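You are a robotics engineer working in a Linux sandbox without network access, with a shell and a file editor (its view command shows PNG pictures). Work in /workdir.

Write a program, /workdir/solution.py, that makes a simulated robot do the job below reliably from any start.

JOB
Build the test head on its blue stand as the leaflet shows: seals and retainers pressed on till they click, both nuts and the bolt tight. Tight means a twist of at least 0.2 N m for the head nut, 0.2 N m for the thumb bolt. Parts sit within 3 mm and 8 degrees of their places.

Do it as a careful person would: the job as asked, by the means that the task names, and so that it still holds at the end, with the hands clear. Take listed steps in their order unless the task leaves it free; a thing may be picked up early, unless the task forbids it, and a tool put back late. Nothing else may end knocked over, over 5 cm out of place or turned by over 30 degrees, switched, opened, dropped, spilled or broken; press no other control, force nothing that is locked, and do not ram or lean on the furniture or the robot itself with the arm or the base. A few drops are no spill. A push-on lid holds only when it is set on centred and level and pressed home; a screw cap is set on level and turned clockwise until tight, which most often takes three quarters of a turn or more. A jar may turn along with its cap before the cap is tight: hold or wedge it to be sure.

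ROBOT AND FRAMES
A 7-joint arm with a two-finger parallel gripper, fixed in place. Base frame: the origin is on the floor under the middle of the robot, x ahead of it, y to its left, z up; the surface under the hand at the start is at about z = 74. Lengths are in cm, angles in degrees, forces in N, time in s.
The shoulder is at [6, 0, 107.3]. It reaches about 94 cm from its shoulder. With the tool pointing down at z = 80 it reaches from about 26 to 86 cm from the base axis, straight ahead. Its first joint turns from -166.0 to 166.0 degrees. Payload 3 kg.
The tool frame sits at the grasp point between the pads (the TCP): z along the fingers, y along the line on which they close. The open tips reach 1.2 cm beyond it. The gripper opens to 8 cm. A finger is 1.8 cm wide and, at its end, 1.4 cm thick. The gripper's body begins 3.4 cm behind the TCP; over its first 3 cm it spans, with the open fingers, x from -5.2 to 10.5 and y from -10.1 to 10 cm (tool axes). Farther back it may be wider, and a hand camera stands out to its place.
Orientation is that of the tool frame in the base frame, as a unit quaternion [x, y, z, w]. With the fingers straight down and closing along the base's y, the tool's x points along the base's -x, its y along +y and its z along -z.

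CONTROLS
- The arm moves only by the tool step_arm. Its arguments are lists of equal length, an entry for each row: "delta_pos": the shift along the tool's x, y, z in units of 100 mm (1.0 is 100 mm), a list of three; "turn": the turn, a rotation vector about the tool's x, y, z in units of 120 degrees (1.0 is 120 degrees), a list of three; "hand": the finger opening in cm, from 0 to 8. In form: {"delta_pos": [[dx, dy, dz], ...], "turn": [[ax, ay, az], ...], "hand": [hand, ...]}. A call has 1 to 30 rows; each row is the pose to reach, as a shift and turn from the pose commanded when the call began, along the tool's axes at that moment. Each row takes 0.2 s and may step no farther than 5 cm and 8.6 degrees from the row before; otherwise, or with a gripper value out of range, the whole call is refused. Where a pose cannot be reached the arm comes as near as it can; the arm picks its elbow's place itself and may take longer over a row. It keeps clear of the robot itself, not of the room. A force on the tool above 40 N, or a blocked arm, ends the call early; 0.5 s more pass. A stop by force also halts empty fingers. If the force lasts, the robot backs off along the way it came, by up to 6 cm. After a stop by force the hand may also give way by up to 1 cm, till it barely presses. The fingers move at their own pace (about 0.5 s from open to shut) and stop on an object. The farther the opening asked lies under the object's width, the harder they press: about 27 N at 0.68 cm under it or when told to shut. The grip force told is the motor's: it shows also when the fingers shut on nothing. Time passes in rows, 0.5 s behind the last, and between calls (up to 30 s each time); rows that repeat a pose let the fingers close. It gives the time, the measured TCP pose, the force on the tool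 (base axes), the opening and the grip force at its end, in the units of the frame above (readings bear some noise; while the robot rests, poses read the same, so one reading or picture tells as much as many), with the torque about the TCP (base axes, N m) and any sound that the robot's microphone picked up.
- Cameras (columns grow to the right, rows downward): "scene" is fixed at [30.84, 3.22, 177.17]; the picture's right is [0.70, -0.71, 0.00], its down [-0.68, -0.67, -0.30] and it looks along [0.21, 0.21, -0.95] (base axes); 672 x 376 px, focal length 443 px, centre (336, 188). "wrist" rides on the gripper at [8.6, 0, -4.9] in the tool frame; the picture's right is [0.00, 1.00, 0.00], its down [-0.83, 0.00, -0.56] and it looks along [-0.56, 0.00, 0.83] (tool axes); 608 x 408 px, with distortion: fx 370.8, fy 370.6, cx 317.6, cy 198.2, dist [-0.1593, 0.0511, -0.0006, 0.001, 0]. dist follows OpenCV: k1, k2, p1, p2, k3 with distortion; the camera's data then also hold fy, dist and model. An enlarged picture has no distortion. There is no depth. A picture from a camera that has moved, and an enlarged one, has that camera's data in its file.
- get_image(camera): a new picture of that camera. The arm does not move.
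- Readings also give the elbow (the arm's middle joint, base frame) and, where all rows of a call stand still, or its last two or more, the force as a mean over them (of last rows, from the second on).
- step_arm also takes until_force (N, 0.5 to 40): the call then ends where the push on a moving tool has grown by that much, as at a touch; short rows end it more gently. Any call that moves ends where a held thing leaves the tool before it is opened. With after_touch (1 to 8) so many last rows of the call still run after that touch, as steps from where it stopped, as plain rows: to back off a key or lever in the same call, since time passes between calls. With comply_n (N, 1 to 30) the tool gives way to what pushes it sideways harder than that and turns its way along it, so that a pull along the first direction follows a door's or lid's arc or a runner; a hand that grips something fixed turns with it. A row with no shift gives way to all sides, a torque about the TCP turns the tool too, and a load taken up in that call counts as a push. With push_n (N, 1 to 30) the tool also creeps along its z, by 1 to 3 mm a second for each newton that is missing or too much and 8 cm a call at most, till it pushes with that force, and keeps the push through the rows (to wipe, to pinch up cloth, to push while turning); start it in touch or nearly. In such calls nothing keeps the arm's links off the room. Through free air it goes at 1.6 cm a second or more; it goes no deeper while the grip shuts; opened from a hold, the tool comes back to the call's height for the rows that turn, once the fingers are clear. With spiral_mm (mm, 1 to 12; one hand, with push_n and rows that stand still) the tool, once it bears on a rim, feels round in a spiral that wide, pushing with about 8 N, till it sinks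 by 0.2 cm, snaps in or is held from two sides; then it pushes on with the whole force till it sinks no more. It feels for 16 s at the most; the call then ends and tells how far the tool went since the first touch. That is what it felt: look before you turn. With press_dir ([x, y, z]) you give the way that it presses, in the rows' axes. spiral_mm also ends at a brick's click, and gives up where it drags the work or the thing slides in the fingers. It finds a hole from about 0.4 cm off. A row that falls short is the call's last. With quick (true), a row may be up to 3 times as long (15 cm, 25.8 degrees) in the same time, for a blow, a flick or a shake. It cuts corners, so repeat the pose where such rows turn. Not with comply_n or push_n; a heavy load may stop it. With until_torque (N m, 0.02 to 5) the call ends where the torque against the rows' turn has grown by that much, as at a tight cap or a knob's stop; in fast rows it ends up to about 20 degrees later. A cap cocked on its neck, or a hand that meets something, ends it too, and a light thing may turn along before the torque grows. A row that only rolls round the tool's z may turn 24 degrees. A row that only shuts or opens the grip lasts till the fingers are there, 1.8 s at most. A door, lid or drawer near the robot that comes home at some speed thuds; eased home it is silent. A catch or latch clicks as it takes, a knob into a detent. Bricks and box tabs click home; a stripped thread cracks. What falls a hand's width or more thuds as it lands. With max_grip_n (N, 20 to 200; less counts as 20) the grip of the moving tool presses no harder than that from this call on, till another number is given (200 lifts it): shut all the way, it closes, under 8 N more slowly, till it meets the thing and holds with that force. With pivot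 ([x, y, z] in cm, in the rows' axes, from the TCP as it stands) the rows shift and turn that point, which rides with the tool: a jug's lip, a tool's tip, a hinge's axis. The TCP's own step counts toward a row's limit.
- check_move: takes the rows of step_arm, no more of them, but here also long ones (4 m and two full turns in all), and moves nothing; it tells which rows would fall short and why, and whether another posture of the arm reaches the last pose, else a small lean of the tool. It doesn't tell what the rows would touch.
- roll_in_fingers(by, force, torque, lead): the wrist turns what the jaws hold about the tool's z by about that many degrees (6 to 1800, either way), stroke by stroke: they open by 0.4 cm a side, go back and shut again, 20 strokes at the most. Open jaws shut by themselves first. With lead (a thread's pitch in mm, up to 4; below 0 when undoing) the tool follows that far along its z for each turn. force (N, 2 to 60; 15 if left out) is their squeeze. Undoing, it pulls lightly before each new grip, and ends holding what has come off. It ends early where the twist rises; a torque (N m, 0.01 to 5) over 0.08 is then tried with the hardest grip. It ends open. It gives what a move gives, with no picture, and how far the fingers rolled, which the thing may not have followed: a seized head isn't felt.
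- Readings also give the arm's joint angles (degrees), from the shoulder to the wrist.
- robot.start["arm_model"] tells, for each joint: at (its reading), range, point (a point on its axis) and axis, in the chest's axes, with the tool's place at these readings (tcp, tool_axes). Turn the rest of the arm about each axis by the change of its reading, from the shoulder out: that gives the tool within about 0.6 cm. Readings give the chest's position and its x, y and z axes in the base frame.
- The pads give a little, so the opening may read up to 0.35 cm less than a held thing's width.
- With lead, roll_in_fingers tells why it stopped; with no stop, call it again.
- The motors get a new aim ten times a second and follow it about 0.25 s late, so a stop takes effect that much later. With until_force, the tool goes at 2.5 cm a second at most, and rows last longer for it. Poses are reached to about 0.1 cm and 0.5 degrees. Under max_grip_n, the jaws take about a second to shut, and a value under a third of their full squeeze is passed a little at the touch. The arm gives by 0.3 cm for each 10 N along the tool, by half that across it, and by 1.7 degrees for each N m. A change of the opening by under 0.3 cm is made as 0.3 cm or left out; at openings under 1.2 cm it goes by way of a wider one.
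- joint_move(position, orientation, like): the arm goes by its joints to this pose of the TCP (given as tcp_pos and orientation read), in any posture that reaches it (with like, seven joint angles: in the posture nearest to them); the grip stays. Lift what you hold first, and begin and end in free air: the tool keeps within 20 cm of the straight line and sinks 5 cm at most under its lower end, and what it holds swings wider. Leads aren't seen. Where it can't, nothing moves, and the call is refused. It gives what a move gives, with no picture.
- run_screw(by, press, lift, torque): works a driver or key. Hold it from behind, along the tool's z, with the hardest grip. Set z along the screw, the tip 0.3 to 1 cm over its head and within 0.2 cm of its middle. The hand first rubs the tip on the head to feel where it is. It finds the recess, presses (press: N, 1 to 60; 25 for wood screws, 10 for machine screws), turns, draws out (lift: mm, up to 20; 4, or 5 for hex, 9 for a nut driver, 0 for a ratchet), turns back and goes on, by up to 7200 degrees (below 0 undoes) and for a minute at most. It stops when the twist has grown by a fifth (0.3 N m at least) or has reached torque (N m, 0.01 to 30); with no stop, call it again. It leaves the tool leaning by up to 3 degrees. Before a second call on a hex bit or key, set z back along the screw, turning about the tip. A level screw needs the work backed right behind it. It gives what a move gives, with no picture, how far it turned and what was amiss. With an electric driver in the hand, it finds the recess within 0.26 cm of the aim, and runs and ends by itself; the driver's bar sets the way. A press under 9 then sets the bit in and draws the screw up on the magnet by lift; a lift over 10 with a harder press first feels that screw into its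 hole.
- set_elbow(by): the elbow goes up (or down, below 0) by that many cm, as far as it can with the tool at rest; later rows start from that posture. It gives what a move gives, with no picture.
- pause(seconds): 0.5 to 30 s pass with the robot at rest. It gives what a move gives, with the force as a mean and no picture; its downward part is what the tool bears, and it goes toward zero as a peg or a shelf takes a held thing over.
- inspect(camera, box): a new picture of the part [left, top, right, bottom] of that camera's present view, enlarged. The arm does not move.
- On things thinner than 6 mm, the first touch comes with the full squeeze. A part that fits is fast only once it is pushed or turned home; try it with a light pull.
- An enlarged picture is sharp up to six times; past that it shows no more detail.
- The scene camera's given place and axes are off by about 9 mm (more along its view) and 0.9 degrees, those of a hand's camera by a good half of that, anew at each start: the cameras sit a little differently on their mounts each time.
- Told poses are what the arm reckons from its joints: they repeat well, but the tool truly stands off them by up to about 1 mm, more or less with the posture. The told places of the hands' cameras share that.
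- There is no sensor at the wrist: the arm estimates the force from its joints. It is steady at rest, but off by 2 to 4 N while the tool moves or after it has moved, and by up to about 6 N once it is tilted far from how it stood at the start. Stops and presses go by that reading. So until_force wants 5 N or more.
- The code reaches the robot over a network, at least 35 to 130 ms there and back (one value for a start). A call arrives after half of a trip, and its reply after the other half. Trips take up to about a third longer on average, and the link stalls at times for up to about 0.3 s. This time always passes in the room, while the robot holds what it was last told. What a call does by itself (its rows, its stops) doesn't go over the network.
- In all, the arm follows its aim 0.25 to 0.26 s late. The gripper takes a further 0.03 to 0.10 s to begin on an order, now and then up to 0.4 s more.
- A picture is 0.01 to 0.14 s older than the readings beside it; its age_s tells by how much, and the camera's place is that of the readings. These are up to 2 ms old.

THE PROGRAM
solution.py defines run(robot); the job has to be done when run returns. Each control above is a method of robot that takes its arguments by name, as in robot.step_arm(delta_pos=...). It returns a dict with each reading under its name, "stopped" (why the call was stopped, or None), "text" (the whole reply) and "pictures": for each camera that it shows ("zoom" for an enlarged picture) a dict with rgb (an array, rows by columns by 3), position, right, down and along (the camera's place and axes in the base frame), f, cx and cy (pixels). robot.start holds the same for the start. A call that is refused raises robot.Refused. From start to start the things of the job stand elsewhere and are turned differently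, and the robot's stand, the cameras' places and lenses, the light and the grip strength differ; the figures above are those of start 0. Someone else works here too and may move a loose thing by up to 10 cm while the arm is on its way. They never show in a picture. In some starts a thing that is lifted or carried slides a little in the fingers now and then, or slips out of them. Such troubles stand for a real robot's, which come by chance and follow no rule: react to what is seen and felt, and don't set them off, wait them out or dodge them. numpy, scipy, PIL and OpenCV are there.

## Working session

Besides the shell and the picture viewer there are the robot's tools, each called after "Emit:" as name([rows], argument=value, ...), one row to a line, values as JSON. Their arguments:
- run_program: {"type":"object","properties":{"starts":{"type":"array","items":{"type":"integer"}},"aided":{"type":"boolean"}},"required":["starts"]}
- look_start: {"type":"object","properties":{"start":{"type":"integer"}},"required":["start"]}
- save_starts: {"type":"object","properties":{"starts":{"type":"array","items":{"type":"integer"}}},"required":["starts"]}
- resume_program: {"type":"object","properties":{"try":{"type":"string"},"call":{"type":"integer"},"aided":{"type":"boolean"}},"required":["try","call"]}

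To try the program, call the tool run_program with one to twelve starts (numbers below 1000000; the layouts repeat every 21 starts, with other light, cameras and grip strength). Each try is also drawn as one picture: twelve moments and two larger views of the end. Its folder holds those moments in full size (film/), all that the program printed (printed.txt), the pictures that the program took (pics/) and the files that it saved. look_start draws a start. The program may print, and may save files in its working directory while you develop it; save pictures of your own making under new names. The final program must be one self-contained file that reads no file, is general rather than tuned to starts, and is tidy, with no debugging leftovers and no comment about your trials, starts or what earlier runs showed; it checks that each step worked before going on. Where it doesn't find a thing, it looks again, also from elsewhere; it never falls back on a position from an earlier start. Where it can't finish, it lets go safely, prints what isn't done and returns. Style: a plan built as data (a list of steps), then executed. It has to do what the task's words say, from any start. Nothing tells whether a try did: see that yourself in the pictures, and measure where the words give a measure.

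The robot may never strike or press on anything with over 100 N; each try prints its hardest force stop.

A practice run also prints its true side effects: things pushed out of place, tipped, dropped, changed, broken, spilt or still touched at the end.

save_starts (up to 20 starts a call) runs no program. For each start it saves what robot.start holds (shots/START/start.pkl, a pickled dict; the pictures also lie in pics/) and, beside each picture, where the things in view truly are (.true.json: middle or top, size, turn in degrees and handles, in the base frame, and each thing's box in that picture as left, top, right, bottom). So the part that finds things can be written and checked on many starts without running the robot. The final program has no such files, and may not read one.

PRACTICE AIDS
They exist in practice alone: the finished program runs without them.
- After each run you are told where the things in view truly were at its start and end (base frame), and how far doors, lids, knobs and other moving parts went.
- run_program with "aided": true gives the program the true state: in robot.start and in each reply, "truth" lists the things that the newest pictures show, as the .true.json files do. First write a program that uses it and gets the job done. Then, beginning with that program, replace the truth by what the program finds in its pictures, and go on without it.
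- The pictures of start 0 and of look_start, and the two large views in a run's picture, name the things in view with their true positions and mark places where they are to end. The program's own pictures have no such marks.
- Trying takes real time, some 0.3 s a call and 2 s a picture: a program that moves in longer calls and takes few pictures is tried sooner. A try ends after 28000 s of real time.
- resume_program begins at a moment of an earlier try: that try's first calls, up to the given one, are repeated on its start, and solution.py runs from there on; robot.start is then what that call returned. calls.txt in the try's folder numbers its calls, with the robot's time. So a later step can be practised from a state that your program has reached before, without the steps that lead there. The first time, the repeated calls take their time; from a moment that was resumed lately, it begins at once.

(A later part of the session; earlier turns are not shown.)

```bash
cd /workdir && cat src/d_view.py src/e_arm.py
```

```text
# ---------------------------------------------------------------- fitting shapes to pictures

def nudged(frame, step):
    """The pose shifted by step[:3] and turned about its own origin by step[3:] (radians)."""
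    return pose(frame[:3, 3] + step[:3], spin(np.degrees(step[3:])) @ frame[:3, :3])


def offset(frame, base):
    """The step that nudges base onto frame."""
    return np.r_[frame[:3, 3] - base[:3, 3], np.radians(rotvec(frame[:3, :3] @ base[:3, :3].T))]


def stiffness(shift, turn, axes=np.eye(3)):
    """Weight of a pose known to within shift (cm) and turn (degrees) along the given axes."""
    sigma = np.r_[np.broadcast_to(shift, 3), np.radians(np.broadcast_to(turn, 3))]
    both = np.kron(np.eye(2), axes)
    return both @ np.diag(sigma ** -2.0) @ both.T


def loosened(weight, shift, turn):
    """The weight of a fit, allowing for an error of the camera's own pose."""
    return inv(inv(weight + stiffness(5, 10)) + inv(stiffness(shift, turn)))


def disc(radius):
    return cv2.getStructuringElement(cv2.MORPH_ELLIPSE, (2 * int(np.clip(round(radius), 1, 40)) + 1,) * 2)


def grown(mask, radius):
    return cv2.dilate(mask.astype(np.uint8), disc(radius)) > 0


@dataclass
class Fit:
    pose: np.ndarray
    score: float = 0.0      # how much of the shape's edges the picture shows, 0 to 1
    weight: np.ndarray = field(default_factory=lambda: np.zeros((6, 6)))


@dataclass(eq=False)
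class View:
    """A picture without distortion, and the pose of the camera that took it."""
    rgb: np.ndarray
    f: float
    centre: np.ndarray
    frame: np.ndarray
    tool: np.ndarray = None
    hand: Shape = field(default_factory=Shape)
    screen: Shape = field(default_factory=Shape)    # what may stand between the camera and the thing looked for

    def __post_init__(self):
        self.size, self.maps = np.array(self.rgb.shape[1::-1]), {}

    @property
    def eye(self):
        return self.frame[:3, 3]

    @cached_property
    def tone(self):
        return cv2.GaussianBlur(np.log(self.rgb.astype(np.float32) + 20), (0, 0), 0.9)

    def hues(self, blur):
        """Two numbers for the colour of each pixel, whatever its brightness."""
        return -np.diff(np.log(cv2.GaussianBlur(self.rgb.astype(np.float32), (0, 0), max(1.0, blur)) + 4), axis=2)

    def coarse(self, point, size=0.019):
        """The picture shrunk, if need be, so that a pixel spans this size (cm) at the point."""
        share = self.pixel_size(point) / size
        if share > 0.9:
            return self
        rgb = cv2.resize(self.rgb, None, fx=share, fy=share, interpolation=cv2.INTER_AREA)
        return replace(self, rgb=rgb, f=self.f * share, centre=(self.centre + 0.5) * share - 0.5)

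    def project(self, points):
        seen = apply(inv(self.frame), points)
        return self.centre + self.f * seen[..., :2] / np.maximum(seen[..., 2:], 0.5)

    def holds(self, pixels, border=2):
        return ((pixels > border) & (pixels < self.size - 1 - border)).all(-1)

    def pixel_size(self, point):
        return max(1.0, (point - self.eye) @ self.frame[:3, 2]) / self.f

    def on_level(self, pixels, height):
        """Where the rays through these pixels meet a level plane."""
        flat = (np.asarray(pixels) - self.centre) / self.f
        rays = np.concatenate([flat, np.ones_like(flat[..., :1])], -1) @ self.frame[:3, :3].T
        return self.eye + rays * (height - self.eye[2]) / np.minimum(rays[..., 2:], -1e-3)

    def ground(self, height):
        """Where the ray through each pixel meets a level plane."""
        return self.on_level(np.stack(np.indices(self.size[::-1])[::-1], -1), height)

    def silhouette(self, shape):
        mask = np.zeros(self.size[::-1], np.uint8)
        for piece in shape.pieces():
            if ((piece - self.eye) @ self.frame[:3, 2]).max() > 0.5:
                corners = (self.project(piece) * 8).round().clip(-1e5, 1e5).astype(np.int32)
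                cv2.fillConvexPoly(mask, cv2.convexHull(corners), 1, shift=3)
        return mask > 0

    def outline(self, shape, frame, spacing):
        """The shape's visible edge points, with their pixels and their normals in the picture."""
        shape = shape.at(frame)
        points, tangents = shape.edges(self.eye, spacing * self.pixel_size(frame[:3, 3]))
        pixels = self.project(points)
        along = self.project(points + 0.01 * tangents) - pixels
        keep = self.holds(pixels) & (norm(along, axis=1) > 0.002 / self.pixel_size(frame[:3, 3]))
        keep[keep] = ~(shape + self.screen).hides(points[keep], self.eye)
        return points[keep], pixels[keep], unit(along[keep]) @ [[0, 1], [-1, 0]]

    def crossings(self, pixels, normals, reach):
        """The strongest edges across each point: their distances in pixels, their weights 0 to 1."""
        steps = np.arange(-reach - 2, reach + 3)
        line = pixels[:, None] + normals[:, None] * steps[:, None]
        sideways = (normals @ [[0, 1], [-1, 0]])[:, None]
        tones = sum(cv2.remap(self.tone, (line + s * sideways).astype(np.float32), None, cv2.INTER_LINEAR,
                              borderMode=cv2.BORDER_REPLICATE) for s in (-1.5, 0, 1.5)) / 3
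        slope = norm(tones[:, 2:] - tones[:, :-2], axis=2) / 2
        left, middle, right = slope[:, :-2], slope[:, 1:-1], slope[:, 2:]
        strength = np.where((middle >= left) & (middle > right), middle, 0)
        where = steps[2:-2] + 0.5 * (right - left) / np.maximum(2 * middle - left - right, 1e-6)
        best = np.argsort(-strength, axis=1)[:, :6]
        strength = np.take_along_axis(strength, best, 1)
        return np.take_along_axis(where, best, 1), strength ** 2 / (strength ** 2 + 0.025 ** 2)

    def slopes(self, points, pixels, normals, origin):
        """How far each edge point moves along its normal, for each way of nudging the pose."""
        depth = (points - self.eye) @ self.frame[:3, 2]
        across = np.c_[normals * self.f, -((pixels - self.centre) * normals).sum(1)] / depth[:, None]
        across = across @ self.frame[:3, :3].T
        return np.c_[across, np.cross(points - origin, across)]

    def edge_maps(self, cell):
        """For eight directions, how clearly an edge runs through each cell of so many pixels."""
        if cell not in self.maps:
            gx, gy = (cv2.Sobel(self.tone, -1, dx, 1 - dx, scale=1 / 8) for dx in (1, 0))
            xx, xy, yy = (cv2.blur((a * b).sum(2), (3, 3)) for a, b in ((gx, gx), (gx, gy), (gy, gy)))
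            maps = []
            for turn in np.arange(8) * np.pi / 8:
                cos, sin = float(np.cos(turn)), float(np.sin(turn))
                share = ((cos * cos * xx + 2 * cos * sin * xy + sin * sin * yy) / (xx + yy + 0.013 ** 2)) ** 2
                pooled = cv2.dilate(share, np.ones((cell | 1, cell | 1)))[::cell, ::cell]
                maps.append(cv2.GaussianBlur(pooled, (0, 0), 0.6))
            self.maps[cell] = np.array(maps)
        return self.maps[cell]

    def seek(self, shape, guesses, radius, grain, level=False):
        """Slides each guess over the picture, by up to radius (cm), to where its edges match best."""
        size = self.pixel_size(guesses[0][:3, 3])
        cell = max(1, round(grain / size))
        span = int(radius / size / cell) + 1
        maps = np.pad(self.edge_maps(cell), ((0, 0), (span, span + 1), (span, span + 1)))
        windows = np.lib.stride_tricks.sliding_window_view(maps, (2 * span + 1,) * 2, (1, 2))
        found = []
        for guess in guesses:
            points, pixels, normals = self.outline(shape, guess, max(4, 2 * cell))
            if len(points) < 8:
                continue
            column, row = np.round(pixels / cell).astype(int).T
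            way = np.round(np.arctan2(normals[:, 1], normals[:, 0]) * 8 / np.pi).astype(int) % 8
            scores = windows[way, row, column].mean(0)
            slide = (np.array(np.unravel_index(scores.argmax(), scores.shape))[::-1] - span) * cell
            middle = points.mean(0)
            if level:
                move = self.on_level(self.project(middle) + slide, middle[2]) - middle
            else:
                move = self.frame[:3, :2] @ slide * self.pixel_size(middle)
            found.append(Fit(shifted(guess, move), float(scores.max())))
        return sorted(found, key=lambda fit: -fit.score)

    def fit(self, shape, start, hold, prior=None, reach=0.15):
        """Draws the shape onto the picture's edges from up to reach (cm) away; hold ties it to prior."""
        prior = start if prior is None else prior
        result = Fit(start)
        first = np.clip(reach / self.pixel_size(start[:3, 3]), 3, 40)
        for span in (first, max(3, first / 2.5), 3):
            points, pixels, normals = self.outline(shape, result.pose, 4)
            if len(points) < 12:
                return Fit(result.pose)
            where, weights = self.crossings(pixels, normals, int(span) + 1)
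            slopes = self.slopes(points, pixels, normals, result.pose[:3, 3])
            away, step = offset(result.pose, prior), np.zeros(6)
            trust = min(1.0, 60 / len(points))
            for blur in np.geomspace(span / 2, max(0.9, span / 6), 8):
                shares = weights * np.exp(-0.5 * ((where - (slopes @ step)[:, None]) / blur) ** 2)
                support = shares.max(1)
                shares /= shares.sum(1, keepdims=True) + 0.15
                weight = (slopes.T * shares.sum(1)) @ slopes * trust
                step = np.linalg.solve(weight + hold, slopes.T @ (shares * where).sum(1) * trust - hold @ away)
            result = Fit(nudged(result.pose, step), support.mean(), weight)
        return result

    @cached_property
    def ridges(self):
        """The picture's edges as thin lines, each pixel with its strength from 0 to 1."""
        gx, gy = (cv2.Sobel(self.tone, -1, dx, 1 - dx, scale=1 / 8) for dx in (1, 0))
        thin = cv2.Canny((gx * 2000).astype(np.int16), (gy * 2000).astype(np.int16), 20, 30, L2gradient=True)
        square = (gx ** 2 + gy ** 2).sum(2)
        return (thin > 0) * square / (square + 0.04 ** 2)

    def drawing(self, shape, frame, width=2):
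        """The pixels that lie within width of the shape's visible edges."""
        drawn = np.zeros(self.size[::-1], bool)
        column, row = self.outline(shape, frame, 2)[1].round().astype(int).T
        drawn[row, column] = True
        return grown(drawn, width)

    def explained(self, shape, frame, inside):
        """The share of the picture's edges within a mask that are edges of the shape."""
        ridges = self.ridges * inside
        return ridges[self.drawing(shape, frame)].sum() / (ridges.sum() + 1)


# ---------------------------------------------------------------- the arm

DOWN = np.diag([-1.0, 1.0, -1.0])   # fingers down, the camera on the side of -x
OPEN = 8.0
FOREARM = np.array([(0, 0), (0, 5), (0, 9.5), (-8, 8), (-16, 5), (-24, 0)])    # from the wrist, along axes 5 and 6
FOREARM_RADIUS = 6.8        # balls of this size round those points cover the forearm


def upright(yaw, tilt=0.0):
    """Tool axes that close level; a tilt above 0 raises the camera."""
    return spin(Z * yaw) @ spin(Y * tilt) @ DOWN


def stepped(waypoints, pace):
    """The way through the waypoints, in steps that are at most pace long and turn no more than a row may."""
    track = list(waypoints[:1])
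    for a, b in zip(waypoints, waypoints[1:]):
        count = int(max(norm(b[:3, 3] - a[:3, 3]) / pace, norm(rotvec(b[:3, :3] @ a[:3, :3].T)) / 7.5)) + 1
        track += [between(a, b, (k + 1) / count) for k in range(count)]
    return track


class Chain:
    """The arm's joints: where they put the tool, and which angles reach a pose."""

    def __init__(self, start):
        model, chest = start['arm_model'], np.array(start['chest position'])
        self.zero, self.axes = np.array(model['at']), unit(np.array(model['axis']))
        self.points = np.array(model['point']) + chest
        self.tool = pose(np.array(model['tcp']) + chest, true_axes(np.array(model['tool_axes']).T))
        self.low, self.high = np.array(model['range']).T + np.array([[4], [-4]])

    def forward(self, joints):
        """For each row of angles: the tool's pose, and a point and the direction of each axis."""
        frames = np.tile(np.eye(4), (len(joints), 1, 1))
        points, axes = [], []
        for point, axis, turn in zip(self.points, self.axes, (joints - self.zero).T):
            points.append(frames[:, :3, :3] @ point + frames[:, :3, 3])
            axes.append(frames[:, :3, :3] @ axis)
            link = np.tile(np.eye(4), (len(joints), 1, 1))
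            link[:, :3, :3] = Rotation.from_rotvec(np.outer(turn, axis), degrees=True).as_matrix()
            link[:, :3, 3] = point - link[:, :3, :3] @ point
            frames = frames @ link
        return frames @ self.tool, np.stack(points, 1), np.stack(axes, 1)

    def forearm(self, joints):
        _, points, axes = self.forward(joints)
        return points[:, 5, None] + FOREARM @ axes[:, 4:6]

    def solve(self, tools):
        """Angles that reach these poses with the elbow up, and how far each posture is from a limit."""
        tools = np.asarray(tools)
        wrists = tools[:, :3, 3] - 20 * tools[:, :3, 2]
        joints = np.tile([0.0, 20, 0, 110, 0, 50, 0], (len(tools), 1))
        joints[:, 0] = np.degrees(np.arctan2(wrists[:, 1], wrists[:, 0]))
        yaws = np.degrees(np.arctan2(tools[:, 1, 1], tools[:, 0, 1])) - 90
        joints[:, 6] = wrap(joints[:, 0] - yaws + 45) - 45
        for count in range(24):
            reached, points, axes = self.forward(joints)
            turn = Rotation.from_matrix(tools[:, :3, :3] @ reached[:, :3, :3].transpose(0, 2, 1))
            error = np.c_[(tools - reached)[:, :3, 3] / 30, turn.as_rotvec()]
            if abs(error).max() < 1e-4:
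                break
            slope = np.concatenate([np.cross(axes, reached[:, None, :3, 3] - points) / 30, axes], 2)
            slope[:, 2] = 0
            step = np.linalg.solve(slope @ slope.transpose(0, 2, 1) + 1e-3 * np.eye(7), slope @ error[..., None])
            step = np.degrees(step[..., 0])
            joints += step * np.minimum(1, 25 / (abs(step).max(1, keepdims=True) + 1e-9))
            joints[:, 6] = wrap(joints[:, 6] + 45) - 45
            joints[:, :6] = np.clip(joints[:, :6], self.low[:6] - 1, self.high[:6] + 1)
        room = np.minimum(joints - self.low, self.high - joints)
        room[:, 3] = np.minimum(room[:, 3], joints[:, 3] - 33)      # the arm is stretched out at 27
        room[:, 4] = np.maximum(joints[:, 5] - 12, 6 - abs(joints[:, 4]))   # a straight wrist can't lean sideways
        return joints, np.where(abs(error).max(1) < 1e-3, room.min(1), -1)


class Arm:
    """Moves the tool along rows of poses and keeps the latest readings."""

    def __init__(self, robot):
        self.robot, self.chain = robot, Chain(robot.start)
        self.opening = OPEN
        self.holding = None     # the gap at which the fingers took what they carry
        self.clicks = []        # what was heard, and where: True for a click home, False for a pop
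        self.note(robot.start)

    def note(self, reply):
        self.tool = pose(reply['tcp_pos'], Rotation.from_quat(reply['orientation']).as_matrix())
        self.joints, self.gap = np.array(reply['joint angles']), reply['finger_gap']
        self.force, self.moment = np.array(reply['wrist_force']), np.array(reply['moment'])
        self.clicks += [('pop' not in sound, self.tool[:2, 3]) for sound in str(reply.get('heard')).split(',')
                        if any(word in sound for word in ('snap', 'click', 'pop'))]
        if self.holding and self.gap < self.holding - min(0.6, self.holding / 2):
            self.holding = None
            raise Slip('it slipped in the fingers')
        return reply

    def rows(self, steps, openings=None, **options):
        """One call of rows, each a pose in the axes of the tool as it is aimed now."""
        openings = np.broadcast_to(self.opening if openings is None else openings, len(steps))
        self.opening = float(np.clip(openings[-1], 0, OPEN))
        return self.note(self.robot.step_arm(
            delta_pos=[(step[:3, 3] / 10).tolist() for step in steps],
            turn=[(rotvec(step[:3, :3]) / 120).tolist() for step in steps],
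            hand=np.clip(openings, 0, OPEN).tolist(), **options))

    def follow(self, waypoints, pace=4.5, **options):
        """Goes through the waypoints by at most pace (cm) a row; the reply tells of a stop."""
        aim, *track = stepped([self.tool, *waypoints], pace)
        while track:
            count = 1
            while count < min(30, len(track)) and norm(rotvec(track[count][:3, :3] @ aim[:3, :3].T)) < 150:
                count += 1
            reply = self.rows([inv(aim) @ point for point in track[:count]], **options)
            aim, track = track[count - 1], track[count:]
            if reply['stopped'] or norm(aim[:3, 3] - self.tool[:3, 3]) > 1.5:
                break
        return reply

    def grip(self, opening, **options):
        """Sets the fingers, with the tool at rest."""
        return self.rows([np.eye(4)], opening, **options)

    def take_posture(self, tool):
        """Brings the elbow back up over the arm, with the tool at this pose."""
        joints, room = self.chain.solve([tool])
        if room[0] >= 0:
            try:
                self.note(self.robot.joint_move(position=tool[:3, 3].tolist(), like=joints[0].tolist(),
                                                orientation=Rotation.from_matrix(tool[:3, :3]).as_quat().tolist()))
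            except self.robot.Refused:
                pass
```

```bash
cd /workdir && cat src/f_scene.py src/g_eye.py src/h_parts_finding.py
```

```text
# ---------------------------------------------------------------- what stands where, and ways round it

class Scene:
    """The things on the bench, as far as they are known."""
    HALF = 120

    def __init__(self):
        self.things = []
        self.stand = self.board = self.leaflet = None
        self.hues = []          # the colours of the bench and of the board
        self.bare = np.zeros((2 * self.HALF,) * 2, bool)    # the square centimetres where bench has been seen
        self.upset = False      # whether something may have fallen
        self.footings = []      # points at which things have been seen to stand

    def add(self, kind, frame, loose=True):
        self.things.append(Thing(kind, frame, loose))
        return self.things[-1]

    def remove(self, thing):
        self.things = [other for other in self.things if other is not thing]

    def loose(self, kind=None):
        return [thing for thing in self.things if thing.loose and kind in (None, thing.kind)]

    def assembly(self):
        """The stand and the parts that are built in."""
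        return [thing for thing in self.things if not thing.loose and thing not in (self.board, self.leaflet)]

    def merit(self, part):
        """A part's merit, lessened if all of its kind are known to be elsewhere."""
        others = sum(other.kind is part.kind and other.score > part.score - 0.1
                     and norm(other.middle - part.middle) > max(1.5, 0.6 * part.kind.size) for other in self.loose())
        built = sum(other.kind is part.kind for other in self.assembly())
        return part.merit - 0.2 * (others + built >= part.kind.count)

    def floor(self, points):
        """The height of the level surface under each point."""
        height = np.full(points.shape[:-1], BENCH)
        for thing in self.things:
            if thing.kind.decks and not thing.loose:
                x, y, _ = np.moveaxis(apply(inv(thing.pose), points), -1, 0)
                for mid_x, mid_y, half_x, half_y, top in thing.kind.decks:
                    height[(abs(x - mid_x) < half_x) & (abs(y - mid_y) < half_y)] = thing.pose[2, 3] + top
        return height

    def over_stand(self, points, half=(10.4, 5.7)):
        """Which points lie over the stand, or over a middle part of it of these half sizes."""
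        return (abs(apply(inv(self.stand.pose), points)[..., :2]) < half).all(-1)

    def meeting(self, eye, point):
        """Where the line from the eye through the point comes down to just over the floor."""
        line = point + np.outer(np.arange(BENCH + 9, BENCH, -0.1) - point[2], (eye - point) / (eye - point)[2])
        return line[np.argmax(line[:, 2] < self.floor(line) + 0.55)]

    def cells(self, points):
        """Indices of the square centimetres under these points."""
        return tuple(np.clip(points[:, :2].round() + self.HALF, 0, 2 * self.HALF - 1).astype(int).T)

    def solid(self):
        """The square centimetres that must be bench, as they lie between things that stood on it."""
        rim = cv2.convexHull(np.array(self.cells(np.array(self.footings))[::-1], np.int32).T.copy())
        return cv2.fillConvexPoly(np.zeros(self.bare.shape, np.uint8), rim, 1)

    def spots(self, near, radius):
        """Free places on the bench that the arm reaches with ease, each with a cost; the best first."""
        free = cv2.morphologyEx(self.bare.astype(np.uint8), cv2.MORPH_CLOSE, disc(1))
        for thing in self.things:
            free[self.cells(thing.skin)] = 0
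        room = cv2.distanceTransform(free, cv2.DIST_L2, 5)
        doubt = cv2.distanceTransform(1 - cv2.erode(self.solid(), disc(radius / 2)), cv2.DIST_L2, 5)
        points = np.argwhere((room > radius + 2) & (doubt < 20)) - self.HALF
        points = np.c_[points, np.full(len(points), BENCH)]
        costs = (norm(points - near, axis=1) / 40 + np.maximum(0, radius + 8 - room[self.cells(points)]) / 3
                 + np.maximum(0, abs(norm(points[:, :2], axis=1) - 56) - 9) / 4 + doubt[self.cells(points)] / 5)
        found = []
        while len(points) and len(found) < 8:
            found.append((points[costs.argmin()], costs.min()))
            apart = norm(points - found[-1][0], axis=1) > 5
            points, costs = points[apart], costs[apart]
        return found

    def keeps_off(self, forearms):
        """Which of these places of the forearm touch neither the bench nor anything on it."""
        points = np.concatenate([thing.skin[::5] for thing in self.things] + [-Z[None] * 100])
        distances = KDTree(points).query(forearms, distance_upper_bound=2 * FOREARM_RADIUS)[0]
        return np.minimum(distances, forearms[..., 2] - BENCH).min(1) > FOREARM_RADIUS

    def screen(self, eye, point, radius, *skipped):
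        """The things that may hide some of what lies within radius of the point."""
        way, found = unit(eye - point), Shape()
        for thing in self.things:
            if thing not in skipped:
                skin = thing.skin - point
                ahead = skin @ way
                if (norm(skin - np.outer(ahead, way), axis=1)[ahead > -radius] < radius + 0.5).any():
                    found += thing.shape
        return found


class Obstacles:
    """Tells how far the hand keeps from a set of things and from the bench."""
    FAR = 2.5

    def __init__(self, scene, *skipped, floor=True, aim=None):
        self.floor = scene.floor if floor else lambda points: 0
        special = {aim: (0, 0.2), scene.leaflet: (0.4, 0.4)}
        found = [(thing.skin, special.get(thing, (0.1, 0.55) if thing.loose else (0, 0)))
                 for thing in scene.things if thing not in skipped]
        if scene.board in scene.things:
            found.append((apply(scene.board.pose, BOARD_PEGS.skin()), (0.12, 0.12)))
        self.skins, self.margins = zip(*found, (-Z[None] * 100, (0, 0)))    # margins: for the fingers, for the body
        self.lows = np.array([skin.min(0) for skin in self.skins]) - self.FAR - 1
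        self.highs = np.array([skin.max(0) for skin in self.skins]) + self.FAR + 1

    def clearance(self, hand, tool):
        """The least distance of a shape of hulls, riding on the tool, from anything; FAR at most."""
        placed = hand.at(tool).solids
        corners = [apply(frame, solid.corners) for solid, frame in placed]
        every = np.concatenate(corners)
        least = min(self.FAR, (every[:, 2] - self.floor(every)).min())
        for (solid, frame), box in zip(placed, corners):
            low, high, body = box.min(0), box.max(0), int(solid.corners[:, 2].max() < -3)
            for index in np.flatnonzero(((high > self.lows) & (low < self.highs)).all(1)):
                skin, margin = self.skins[index], self.margins[index][body]
                reach = max(least, 0) + margin
                near = skin[((skin > low - reach) & (skin < high + reach)).all(1)]
                if len(near):
                    least = min(least, solid.distances(apply(inv(frame), near)).min() - margin)
        return least

    def along(self, hand, waypoints, enough=0.0):
        """The least clearance on the way through the waypoints; gives up once it is below enough."""
        least = self.clearance(hand, waypoints[0])
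        for a, b in zip(waypoints, waypoints[1:]):
            length = norm(b[:3, 3] - a[:3, 3]) + norm(rotvec(b[:3, :3] @ a[:3, :3].T)) / 5
            count = int(length / 1.2) + 1
            for k in range(count):
                if least < enough:
                    return least
                least = min(least, self.clearance(hand, between(a, b, (k + 1) / count)))
        return least


class Mover:
    """Takes the hand, and what it holds, round the things of the scene."""

    def __init__(self, arm, scene):
        self.arm, self.scene = arm, scene

    def route(self, goal, hand, obstacles):
        """Waypoints up, across and down to the goal, no higher than is needed; or None."""
        arm, start = self.arm, self.arm.tool
        needed = [min(0.6, obstacles.clearance(hand, end) - 0.12) for end in (start, goal)]
        lower, upper = sorted((start[2, 3], goal[2, 3]))
        levels = np.r_[lower, lower + 3:upper:4, upper + np.array([0, 2, 4, 7, 10, 14, 20, 27])]
        heights = [(max(start[2, 3], level), max(goal[2, 3], level)) for level in levels]
        for first, last in heights:
            ends = [shifted(start, Z * (first - start[2, 3])), shifted(goal, Z * (last - goal[2, 3]))]
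            joints, room = arm.chain.solve(ends)
            if room[1] < 0:
                continue
            joints[0, 6] = arm.joints[6] + wrap(joints[0, 6] - arm.joints[6])
            shares = np.linspace(0, 1, int(abs(joints[1] - joints[0]).max() / 12) + 2)
            postures = joints[0] + np.outer(shares, joints[1] - joints[0])
            if not self.scene.keeps_off(arm.chain.forearm(postures[1:])).all():
                continue
            across = arm.chain.forward(postures)[0]
            errors = np.c_[1 - shares, shares] @ [offset(ends[0], across[0]), offset(ends[1], across[-1])]
            across = list(map(nudged, across, errors))
            free = min(1.2, *[max(0.6, obstacles.clearance(hand, end)) - 0.12 for end in (start, goal)])
            free = free if (first, last) == heights[0] else 1.2
            if (obstacles.along(hand, across, free) >= free
                    and obstacles.along(hand, [start, ends[0]], needed[0]) >= needed[0]
                    and obstacles.along(hand, [ends[1], goal], needed[1]) >= needed[1]):
                return across
        return None

    def lowered(self, across, goal, hand, obstacles):
        """The way across, sunk where there is room, so that a thing that slips out does not fall far."""
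        way, ends = np.array(stepped(across, 2)), (self.arm.tool[2, 3], goal[2, 3])
        heights = way[:, 2, 3].copy()
        for i, tool in enumerate(way):
            for height in np.arange(heights[i] - 1, min(ends), -1):
                if obstacles.clearance(hand, shifted(tool, Z * (height - tool[2, 3]))) < 2:
                    break
                heights[i] = height
        heights[[0, -1]] = np.maximum(heights[[0, -1]], ends)
        slopes = heights - 2 * abs(np.subtract.outer(*[np.arange(len(way))] * 2))
        heights = slopes.max(1)
        hump = np.minimum(np.maximum.accumulate(heights), np.maximum.accumulate(heights[::-1])[::-1])
        way[:, 2, 3] = np.minimum(way[:, 2, 3], hump)
        joints, room = self.arm.chain.solve(way)
        free = min(1.2, obstacles.along(hand, across)) - 0.1
        clear = self.scene.keeps_off(self.arm.chain.forearm(joints)).all() and obstacles.along(hand, way, free) >= free
        return list(way) if clear and room.min() >= 0 else across

    def go(self, goal, load=None, opening=None):
        """Brings the tool to the goal; load is the thing in the fingers, with its pose in tool axes."""
        arm = self.arm
        opening = arm.opening if opening is None else opening
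        hand = BODY + fingers(arm.gap)
        if load:
            hand += Shape((load.kind.shape.wrapping(), load.pose))
        elif abs(opening - arm.gap) > 0.2:
            hand += fingers(opening)
        obstacles = Obstacles(self.scene, load)
        found = self.route(goal, hand, obstacles)
        if not found:
            raise Trouble('there is no free way for the hand')
        arm.opening = opening
        way, pace = (self.lowered(found, goal, hand, obstacles), 2.4) if load else (found, 4.5)
        stopped = arm.follow(way + [goal], pace)['stopped']
        if abs(arm.joints[2]) > 20 and not (stopped or load) and obstacles.clearance(hand, goal) > 2:
            arm.take_posture(goal)
        if stopped or norm(arm.tool[:3, 3] - goal[:3, 3]) > 1:
            raise Trouble(f'the hand did not get through ({stopped})')


# ---------------------------------------------------------------- the wrist camera

class Eye:
    """Takes pictures with the wrist camera and knows how that truly sits on its mount."""

    def __init__(self, arm, scene):
        self.arm, self.scene = arm, scene
        self.lens = arm.robot.start['pictures']['wrist']
        self.correction = np.eye(4)

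    def aim(self, target, yaw, tilt, distance, share=0.0):
        """The tool pose that shows the target from that far, share of a focal length over the middle."""
        camera = pose(target, upright(yaw, tilt) @ MOUNT[:3, :3]) @ pose(-unit(Z - Y * share) * distance)
        return camera @ inv(MOUNT)

    def box(self, points):
        """The part of the camera's own picture that holds these points."""
        lens, size = self.lens, np.array(self.lens['rgb'].shape[1::-1])
        if points is None:
            return [0, 0, *size.tolist()]
        seen = apply(inv(self.arm.tool @ MOUNT @ self.correction), points)
        flat = np.clip(seen[:, :2] / np.maximum(seen[:, 2:], 1), -1.2, 1.2)
        square = (flat ** 2).sum(1, keepdims=True)
        flat *= 1 + lens['dist'][0] * square + lens['dist'][1] * square ** 2
        pixels = np.clip(flat * lens['f'] + (lens['cx'], lens['cy']), 0, size)
        low, high = pixels.min(0), pixels.max(0)
        half = size / 2 * np.clip(((high - low + 6) / size).max(), 1 / 6, 1)
        middle = np.clip((low + high) / 2, half, size - half)
        return np.r_[middle - half, middle + half].round().astype(int).tolist()

    def view(self, points=None):
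        """A new picture, enlarged as far as these points allow."""
        picture = self.arm.robot.inspect(camera='wrist', box=self.box(points))['pictures']['zoom']
        told = pose(picture['position'], true_axes(np.c_[picture['right'], picture['down'], picture['along']]))
        tool = told @ inv(MOUNT)
        hand = fingers(self.arm.gap).at(tool)
        centre = np.array([picture['cx'], picture['cy']]) - 0.5
        return View(picture['rgb'], picture['f'], centre, told @ self.correction, tool, hand, hand)

    def place(self, view):
        """Gives an earlier picture the camera's pose as it is known now."""
        view.frame = view.tool @ MOUNT @ self.correction
        return view

    def sighting(self, view, stand, doubt):
        """The best fit of the stand within so many cm of its known place, nearer or farther as well."""
        depths = np.arange(-doubt, doubt + 0.01, 0.3)
        guesses = [shifted(stand.pose, unit(stand.middle - view.eye) * depth) for depth in depths]
        starts = view.seek(STAND, guesses, doubt + 0.2, max(0.04, doubt / 20))[:3]
        fits = [view.fit(STAND, start.pose, stiffness(1, 2), reach=reach)
                for start in starts for reach in {0.1, max(0.1, doubt / 6)}]
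        return max(fits, key=lambda fit: fit.score)

    def calibrate(self, views, stand):
        """Finds the camera's pose on its mount, and the stand's, from pictures of the stand."""
        expected = (0.5, 0.5, 0.8, 0.01, 0.01, 0.01, 9, 9, 0.02, 5e-4, 5e-4, 1)     # how far off each may be
        for doubt in (2.4, 0.9, 0):
            sightings = []
            for view in map(self.place, views):
                fit = self.sighting(view, stand, doubt)
                if fit.score > 0.5:
                    root = np.linalg.cholesky(loosened(fit.weight, 0.04, 0.06)).T
                    sightings.append((view.tool @ MOUNT, inv(view.frame) @ fit.pose, root))
            if len(sightings) < 3:
                raise Trouble('the stand is not seen clearly enough')
            level = pose((*stand.pose[:2, 3], BENCH), spin(Z * heading(stand.pose[:3, 0])))

            def residuals(steps):
                camera, where = nudged(np.eye(4), steps[:6]), nudged(level, steps[6:])
                errors = [root @ offset(told @ camera @ seen, where) for told, seen, root in sightings]
                return np.r_[np.concatenate(errors), steps / expected]

            found = least_squares(residuals, np.zeros(12), loss='soft_l1', f_scale=2).x
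            self.correction, stand.pose = nudged(np.eye(4), found[:6]), nudged(level, found[6:])
        scores = [view.fit(STAND, stand.pose, stiffness(0.02, 0.02), reach=0.05).score for view in map(self.place, views)]
        trace('calibrated', np.round(scores, 2), found[:3], np.degrees(found[3:6]))
        if np.median(scores) < 0.5:
            raise Trouble('the pictures of the stand do not agree')


# ---------------------------------------------------------------- telling parts in pictures

GREY = np.array([-0.06, -0.18])     # the hue of grey things, from that of the bench
SHADE = np.array([0.04, 0.04])      # how much warmer a surface may look in the shade
TINTS = {'red': (-15, 25), 'orange': (25, 60), 'brass': (60, 108), 'green': (115, 175)}
SEARCHES = (('orange', 2, [CARRIERS]), ('grey', 25, [HEADS]), ('red', 1.2, [SPRINGS]), ('green', 0.4, [SEALS]),
            ('brass', 0.9, [SEATS, NUTS]), ('grey', 0.35, [RETAINERS, CAPS, EXHAUST, INTAKE, BOLTS, SEATS]))


def rivals(kind):
    """The other kinds of the same colour."""
    return [other for other in next(kinds for _, _, kinds in SEARCHES if kind in kinds) if other is not kind]


def around(points, margin):
    return (np.reshape(points, (-1, 1, 3)) + margin * np.r_[np.eye(3), -np.eye(3)]).reshape(-1, 3)


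def outlines(mask, gap):
    """The outlines of a mask's patches, with gaps of so many pixels closed."""
    closed = cv2.morphologyEx(mask.astype(np.uint8), cv2.MORPH_CLOSE, disc(gap / 2))
    return cv2.findContours(closed, cv2.RETR_EXTERNAL, cv2.CHAIN_APPROX_NONE)[0]


def layers(scene, view, near):
    """What each pixel shows: a mask for each colour, for bench and for parts, and how light it is."""
    if 'layers' not in view.maps:
        size = view.pixel_size(near)
        hue, light = view.hues(0.04 / size), view.tone[..., 1]
        bench, board = (np.minimum(norm(hue - own, axis=2), norm(hue - own - SHADE, axis=2)) < 0.07
                        for own in scene.hues)
        plain, width = (bench | board).astype(np.float32), (int(5 / size) | 1,) * 2
        usual = (cv2.blur(light * plain, width) + 1e-3 * np.median(light)) / (cv2.blur(plain, width) + 1e-3)
        odd = (plain == 0) | (light > usual + 0.3) | (light < usual - 0.75)
        odd = cv2.morphologyEx(odd.astype(np.uint8), cv2.MORPH_OPEN, disc(0.1 / size))
        tint = hue - scene.hues[0] - GREY
        way, strong = np.degrees(np.arctan2(tint[..., 1], tint[..., 0])), norm(tint, axis=2) > 0.42
        found = {name: strong & (way > low) & (way <= high) for name, (low, high) in TINTS.items()}
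        found['coloured'] = np.any(list(found.values()), axis=0)
        found['grey'] = (odd > 0) & ~grown(found['coloured'], 0.05 / size)
        gaps = 1 - cv2.morphologyEx(odd, cv2.MORPH_CLOSE, disc(0.12 / size))
        _, labels, facts, _ = cv2.connectedComponentsWithStats(gaps, connectivity=4)
        found['part'] = (gaps == 0) | (facts[:, cv2.CC_STAT_AREA] * size ** 2 < 4)[labels]
        view.maps['layers'] = dict(found, bench=bench & (odd == 0), board=board & (odd == 0), light=light - usual)
    return view.maps['layers']


def looks(scene, view, kind, near):
    """The picture and the shape to fit; a spring's coils are painted over, which leaves a plain outline."""
    if kind is not SPRINGS:
        return view, kind.shape
    if 'painted' not in view.maps:
        springs = outlines(layers(scene, view, near)['red'], 1.1 / view.pixel_size(near))
        view.maps['painted'] = replace(view, rgb=cv2.drawContours(view.rgb.copy(), springs, -1, (200, 0, 0), -1))
    view.maps['painted'].screen = view.screen
    return view.maps['painted'], SPRING_OUTLINE


def patches(view, mask, area):
    """The thickest point, over the bench, of each patch of at least this area (cm2); the thickest first."""
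    found = []
    for outline in outlines(cv2.morphologyEx(mask.astype(np.uint8), cv2.MORPH_OPEN, np.ones((2, 2))), 3):
        if cv2.contourArea(outline) < 12:
            continue
        depth = cv2.distanceTransform(cv2.drawContours(np.zeros(mask.shape, np.uint8), [outline], -1, 1, -1),
                                      cv2.DIST_L2, 3)
        pixel = np.argwhere(depth > 0.85 * depth.max())[:, ::-1]
        pixel = pixel[norm(pixel - pixel.mean(0), axis=1).argmin()]
        point = view.on_level(pixel, BENCH + 1)
        size = view.pixel_size(point)
        if (depth > 0).sum() * size ** 2 > area and depth.max() * size > 0.27 and view.holds(pixel, 2 * depth.max()):
            found.append((depth.max(), point))
    return [point for _, point in sorted(found, key=lambda patch: -patch[0])]


def strays(scene, view):
    """Up to six points on the stand at which the picture has many edges that belong to nothing known."""
    at = scene.stand.pose[:3, 3]
    size = view.pixel_size(at)
    decks = sum((thing.shape for thing in scene.assembly() if thing.kind.decks), Shape())
    others = sum((thing.shape for thing in scene.things if not thing.kind.decks), view.hand)
    known = view.drawing(decks.at(pose(-at)), pose(at), 0.15 / size) | grown(view.silhouette(others), 0.2 / size)
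    density = cv2.GaussianBlur(view.ridges * ~known, (0, 0), 0.5 / size) * grown(view.silhouette(decks), 0.5 / size)
    found = []
    while len(found) < 6 and density.max() > 0.3 * size:
        pixel = np.unravel_index(density.argmax(), density.shape)[::-1]
        found.append(scene.meeting(view.eye, view.on_level(pixel, BENCH)))
        cv2.circle(density, tuple(map(int, pixel)), int(1.5 / size), 0, -1)
    return found


def rests(kind, lean):
    """The turns in which a part of this kind may lie at this lean."""
    count = 1 if kind.round and lean % 180 == 0 else int(np.clip(kind.size * 6, 12, 60))
    sides = (0,) if kind.round or not lean else (0, 180, 90, 270) if lean < 90 else (180,)
    return [spin(Z * yaw) @ spin(X * lean) @ spin(Z * side) for yaw in np.arange(count) * 360 / count for side in sides]


def settled(scene, view, kind, frame):
    """The poses, along the line of sight from this one, in which the part rests on what is under it."""
    skin = apply(frame, kind.shape.skin())
    skin = skin[np.argsort(skin[:, 2])[(np.linspace(0, 0.99, 250) ** 2 * len(skin)).astype(int)]]
    way = unit(skin.mean(0) - view.eye)
    moves = np.outer(np.arange(-1.4, 1.4, 0.025), way / -way[2])
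    points = skin + moves[:, None]
    gaps = (points[..., 2] - scene.floor(points)).min(1)
    found = [shifted(frame, move) for move in moves[:-1][(gaps[:-1] >= 0) & (gaps[1:] < 0)]]
    for height in np.unique(scene.floor(skin)):
        drop = skin[:, 2].min() - height
        if abs(drop) < 1 and all(abs(frame[2, 3] - drop - other[2, 3]) > 0.15 for other in found):
            found.append(shifted(frame, way / -way[2] * drop))
    return found or [frame]


def likeness(scene, view, kind, fit):
    """How well a picture bears out a fit, by edges, by the patch that it fills and by colour; 0 to 1."""
    at = fit.pose[:3, 3]
    seen, size = layers(scene, view, at), view.pixel_size(at)
    if view.maps.get('screened', (None,))[0] is not view.screen:
        view.maps['screened'] = view.screen, grown(view.silhouette(view.screen), 0.15 / size)
    whole, clear = view.silhouette(kind.shape.at(fit.pose)), ~view.maps['screened'][1]
    inside = whole & clear if (whole & clear).sum() > 0.3 * whole.sum() else whole
    if inside.sum() < 50:
        return 0.0
    beside = grown(whole, 0.45 / size) & ~whole & clear
    painted, shape = looks(scene, view, kind, at)
    explained = painted.explained(shape, fit.pose, grown(whole, 0.1 / size) & (inside | beside))
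    if kind.colour in TINTS:
        glaring = kind.colour == 'brass' and np.median(seen['light'][inside]) > 0.2
        colour = min(1, 0.45 + 2.5 * seen[kind.colour][inside].mean() + 0.4 * glaring)
    else:
        colour = min(1, 1.35 - seen['coloured'][inside].mean())
        core = Shape(slab(1.4, 1.4, -1, 1)).at(fit.pose @ pose(kind.thickest))
        thick = view.silhouette(core) if kind.shank else whole
        for zone, name in ((inside & thick, kind.colour), (inside & ~thick, kind.shank)):
            if zone.sum() > 30:
                light = np.median(seen['light'][zone])
                colour *= np.clip(0.6 - light if name == 'black' else 1.5 + light, 0.55, 1)
    alone = 1 - seen['part'][beside].sum() / (beside.sum() + 0.3 * whole.sum())
    return np.sqrt(fit.score * explained * alone) * seen['part'][inside].mean() ** 0.25 * colour


def plausibility(scene, kind, frame, level):
    """How likely a loose part is to rest like this, 0 to 1: seldom propped up, never sunk into the stand."""
    own = kind.shape.skin()[::5]
    gaps = apply(frame, own)[:, 2] - scene.floor(apply(frame, own))
    if kind.size > 4:
        borne = level or np.ptp(own[gaps < max(0, gaps.min()) + 0.9, 2]) > 0.3 * kind.size
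        likely = 1 if borne else 0.8
    else:
        likely = 1 if level else 0.82 if abs(frame[2, 2]) > 0.1 else 0.96
    return likely * (gaps > -0.6).mean() ** 2


def distinctness(scene, view, shape, frame):
    """How well a part that lies on the stand shows by edges of its own, not by those of the stand; 0 to 1."""
    points, pixels, normals = view.outline(shape, frame, 4)
    if len(points) < 12 or not scene.over_stand(points).any():
        return 1
    if 'built' not in view.maps:
        at = scene.stand.pose[:3, 3]
        built = sum((thing.shape for thing in scene.assembly()), Shape())
        view.maps['built'] = view.drawing(built.at(pose(-at)), pose(at), 0.13 / view.pixel_size(at))
    own = ~view.maps['built'][tuple(pixels.round().astype(int).T[::-1])]
    where, weights = view.crossings(pixels, normals, 4)
    shown = (weights * np.exp(-0.5 * where ** 2)).max(1)
    return min(1, shown[own].sum() / (own.sum() + 0.2 * (~own).sum()) / 0.5)


def fit_resting(scene, view, kind, guesses, radius, tries=1):
    """The best fit of a part that rests near one of these poses."""
    grain = max(0.05, radius / 14, kind.size / 40 * (len(guesses) > 1))
    painted, shape = looks(scene, view, kind, guesses[0][:3, 3])
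    best, axes = Fit(guesses[0]), []
    for found in painted.seek(shape, guesses, radius, grain, level=True):
        if len(axes) == tries or any(angle(found.pose[:3, 0], axis) < min(40, 100 / kind.size) for axis in axes):
            continue
        axes.append(found.pose[:3, 0])
        level = abs(found.pose[2, 2]) > 0.9998
        hold = stiffness((1, 1, 0.03), (0.2, 0.2, 10)) if level else stiffness((1, 1, 0.05 * kind.size), 12)
        rough = painted.fit(shape, found.pose, hold, reach=max(2 * grain, 0.1 if level else 0.25))
        for start in settled(scene, view, kind, rough.pose):
            fit = painted.fit(shape, start, hold + stiffness((9, 9, 0.05), 90), reach=0.08)
            fit.score = (likeness(scene, view, kind, fit) * plausibility(scene, kind, fit.pose, level)
                         * distinctness(scene, painted, shape, fit.pose))
            best = fit if fit.score > best.score else best
    return best


def identify(scene, view, kind, point):
    """The best fit of a part of this kind, in any way it may lie, whose thickest place is seen at the point."""
    radius = 0.25 + 0.5 * min(kind.size, 6) if kind.core is None else 1.3
    pixel, best = view.project(point), Fit(pose(point))
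    ways = [(floor, lean) for floor in np.unique(scene.floor(around(point, 0.9))) for lean in kind.leans]
    floors = np.unique([scene.floor(around(point, reach)) for reach in (0.9, 3, 6, 9)])
    if scene.upset and (kind is HEADS or floors.max() > BENCH + 1):
        ways += [(floor, lean) for floor in floors[floors < BENCH + 2] for lean in kind.propped]
    for floor, lean in ways:
        guesses = []
        for turn in rests(kind, lean):
            height = -((kind.shape.skin() - kind.thickest) @ turn[2]).min()
            guesses.append(pose(view.on_level(pixel, floor + height) - turn @ kind.thickest, turn))
        fit = fit_resting(scene, view, kind, guesses, radius, 4 if lean == 90 and kind.size < 3 else 2)
        best = fit if fit.score > best.score else best
    return best
```

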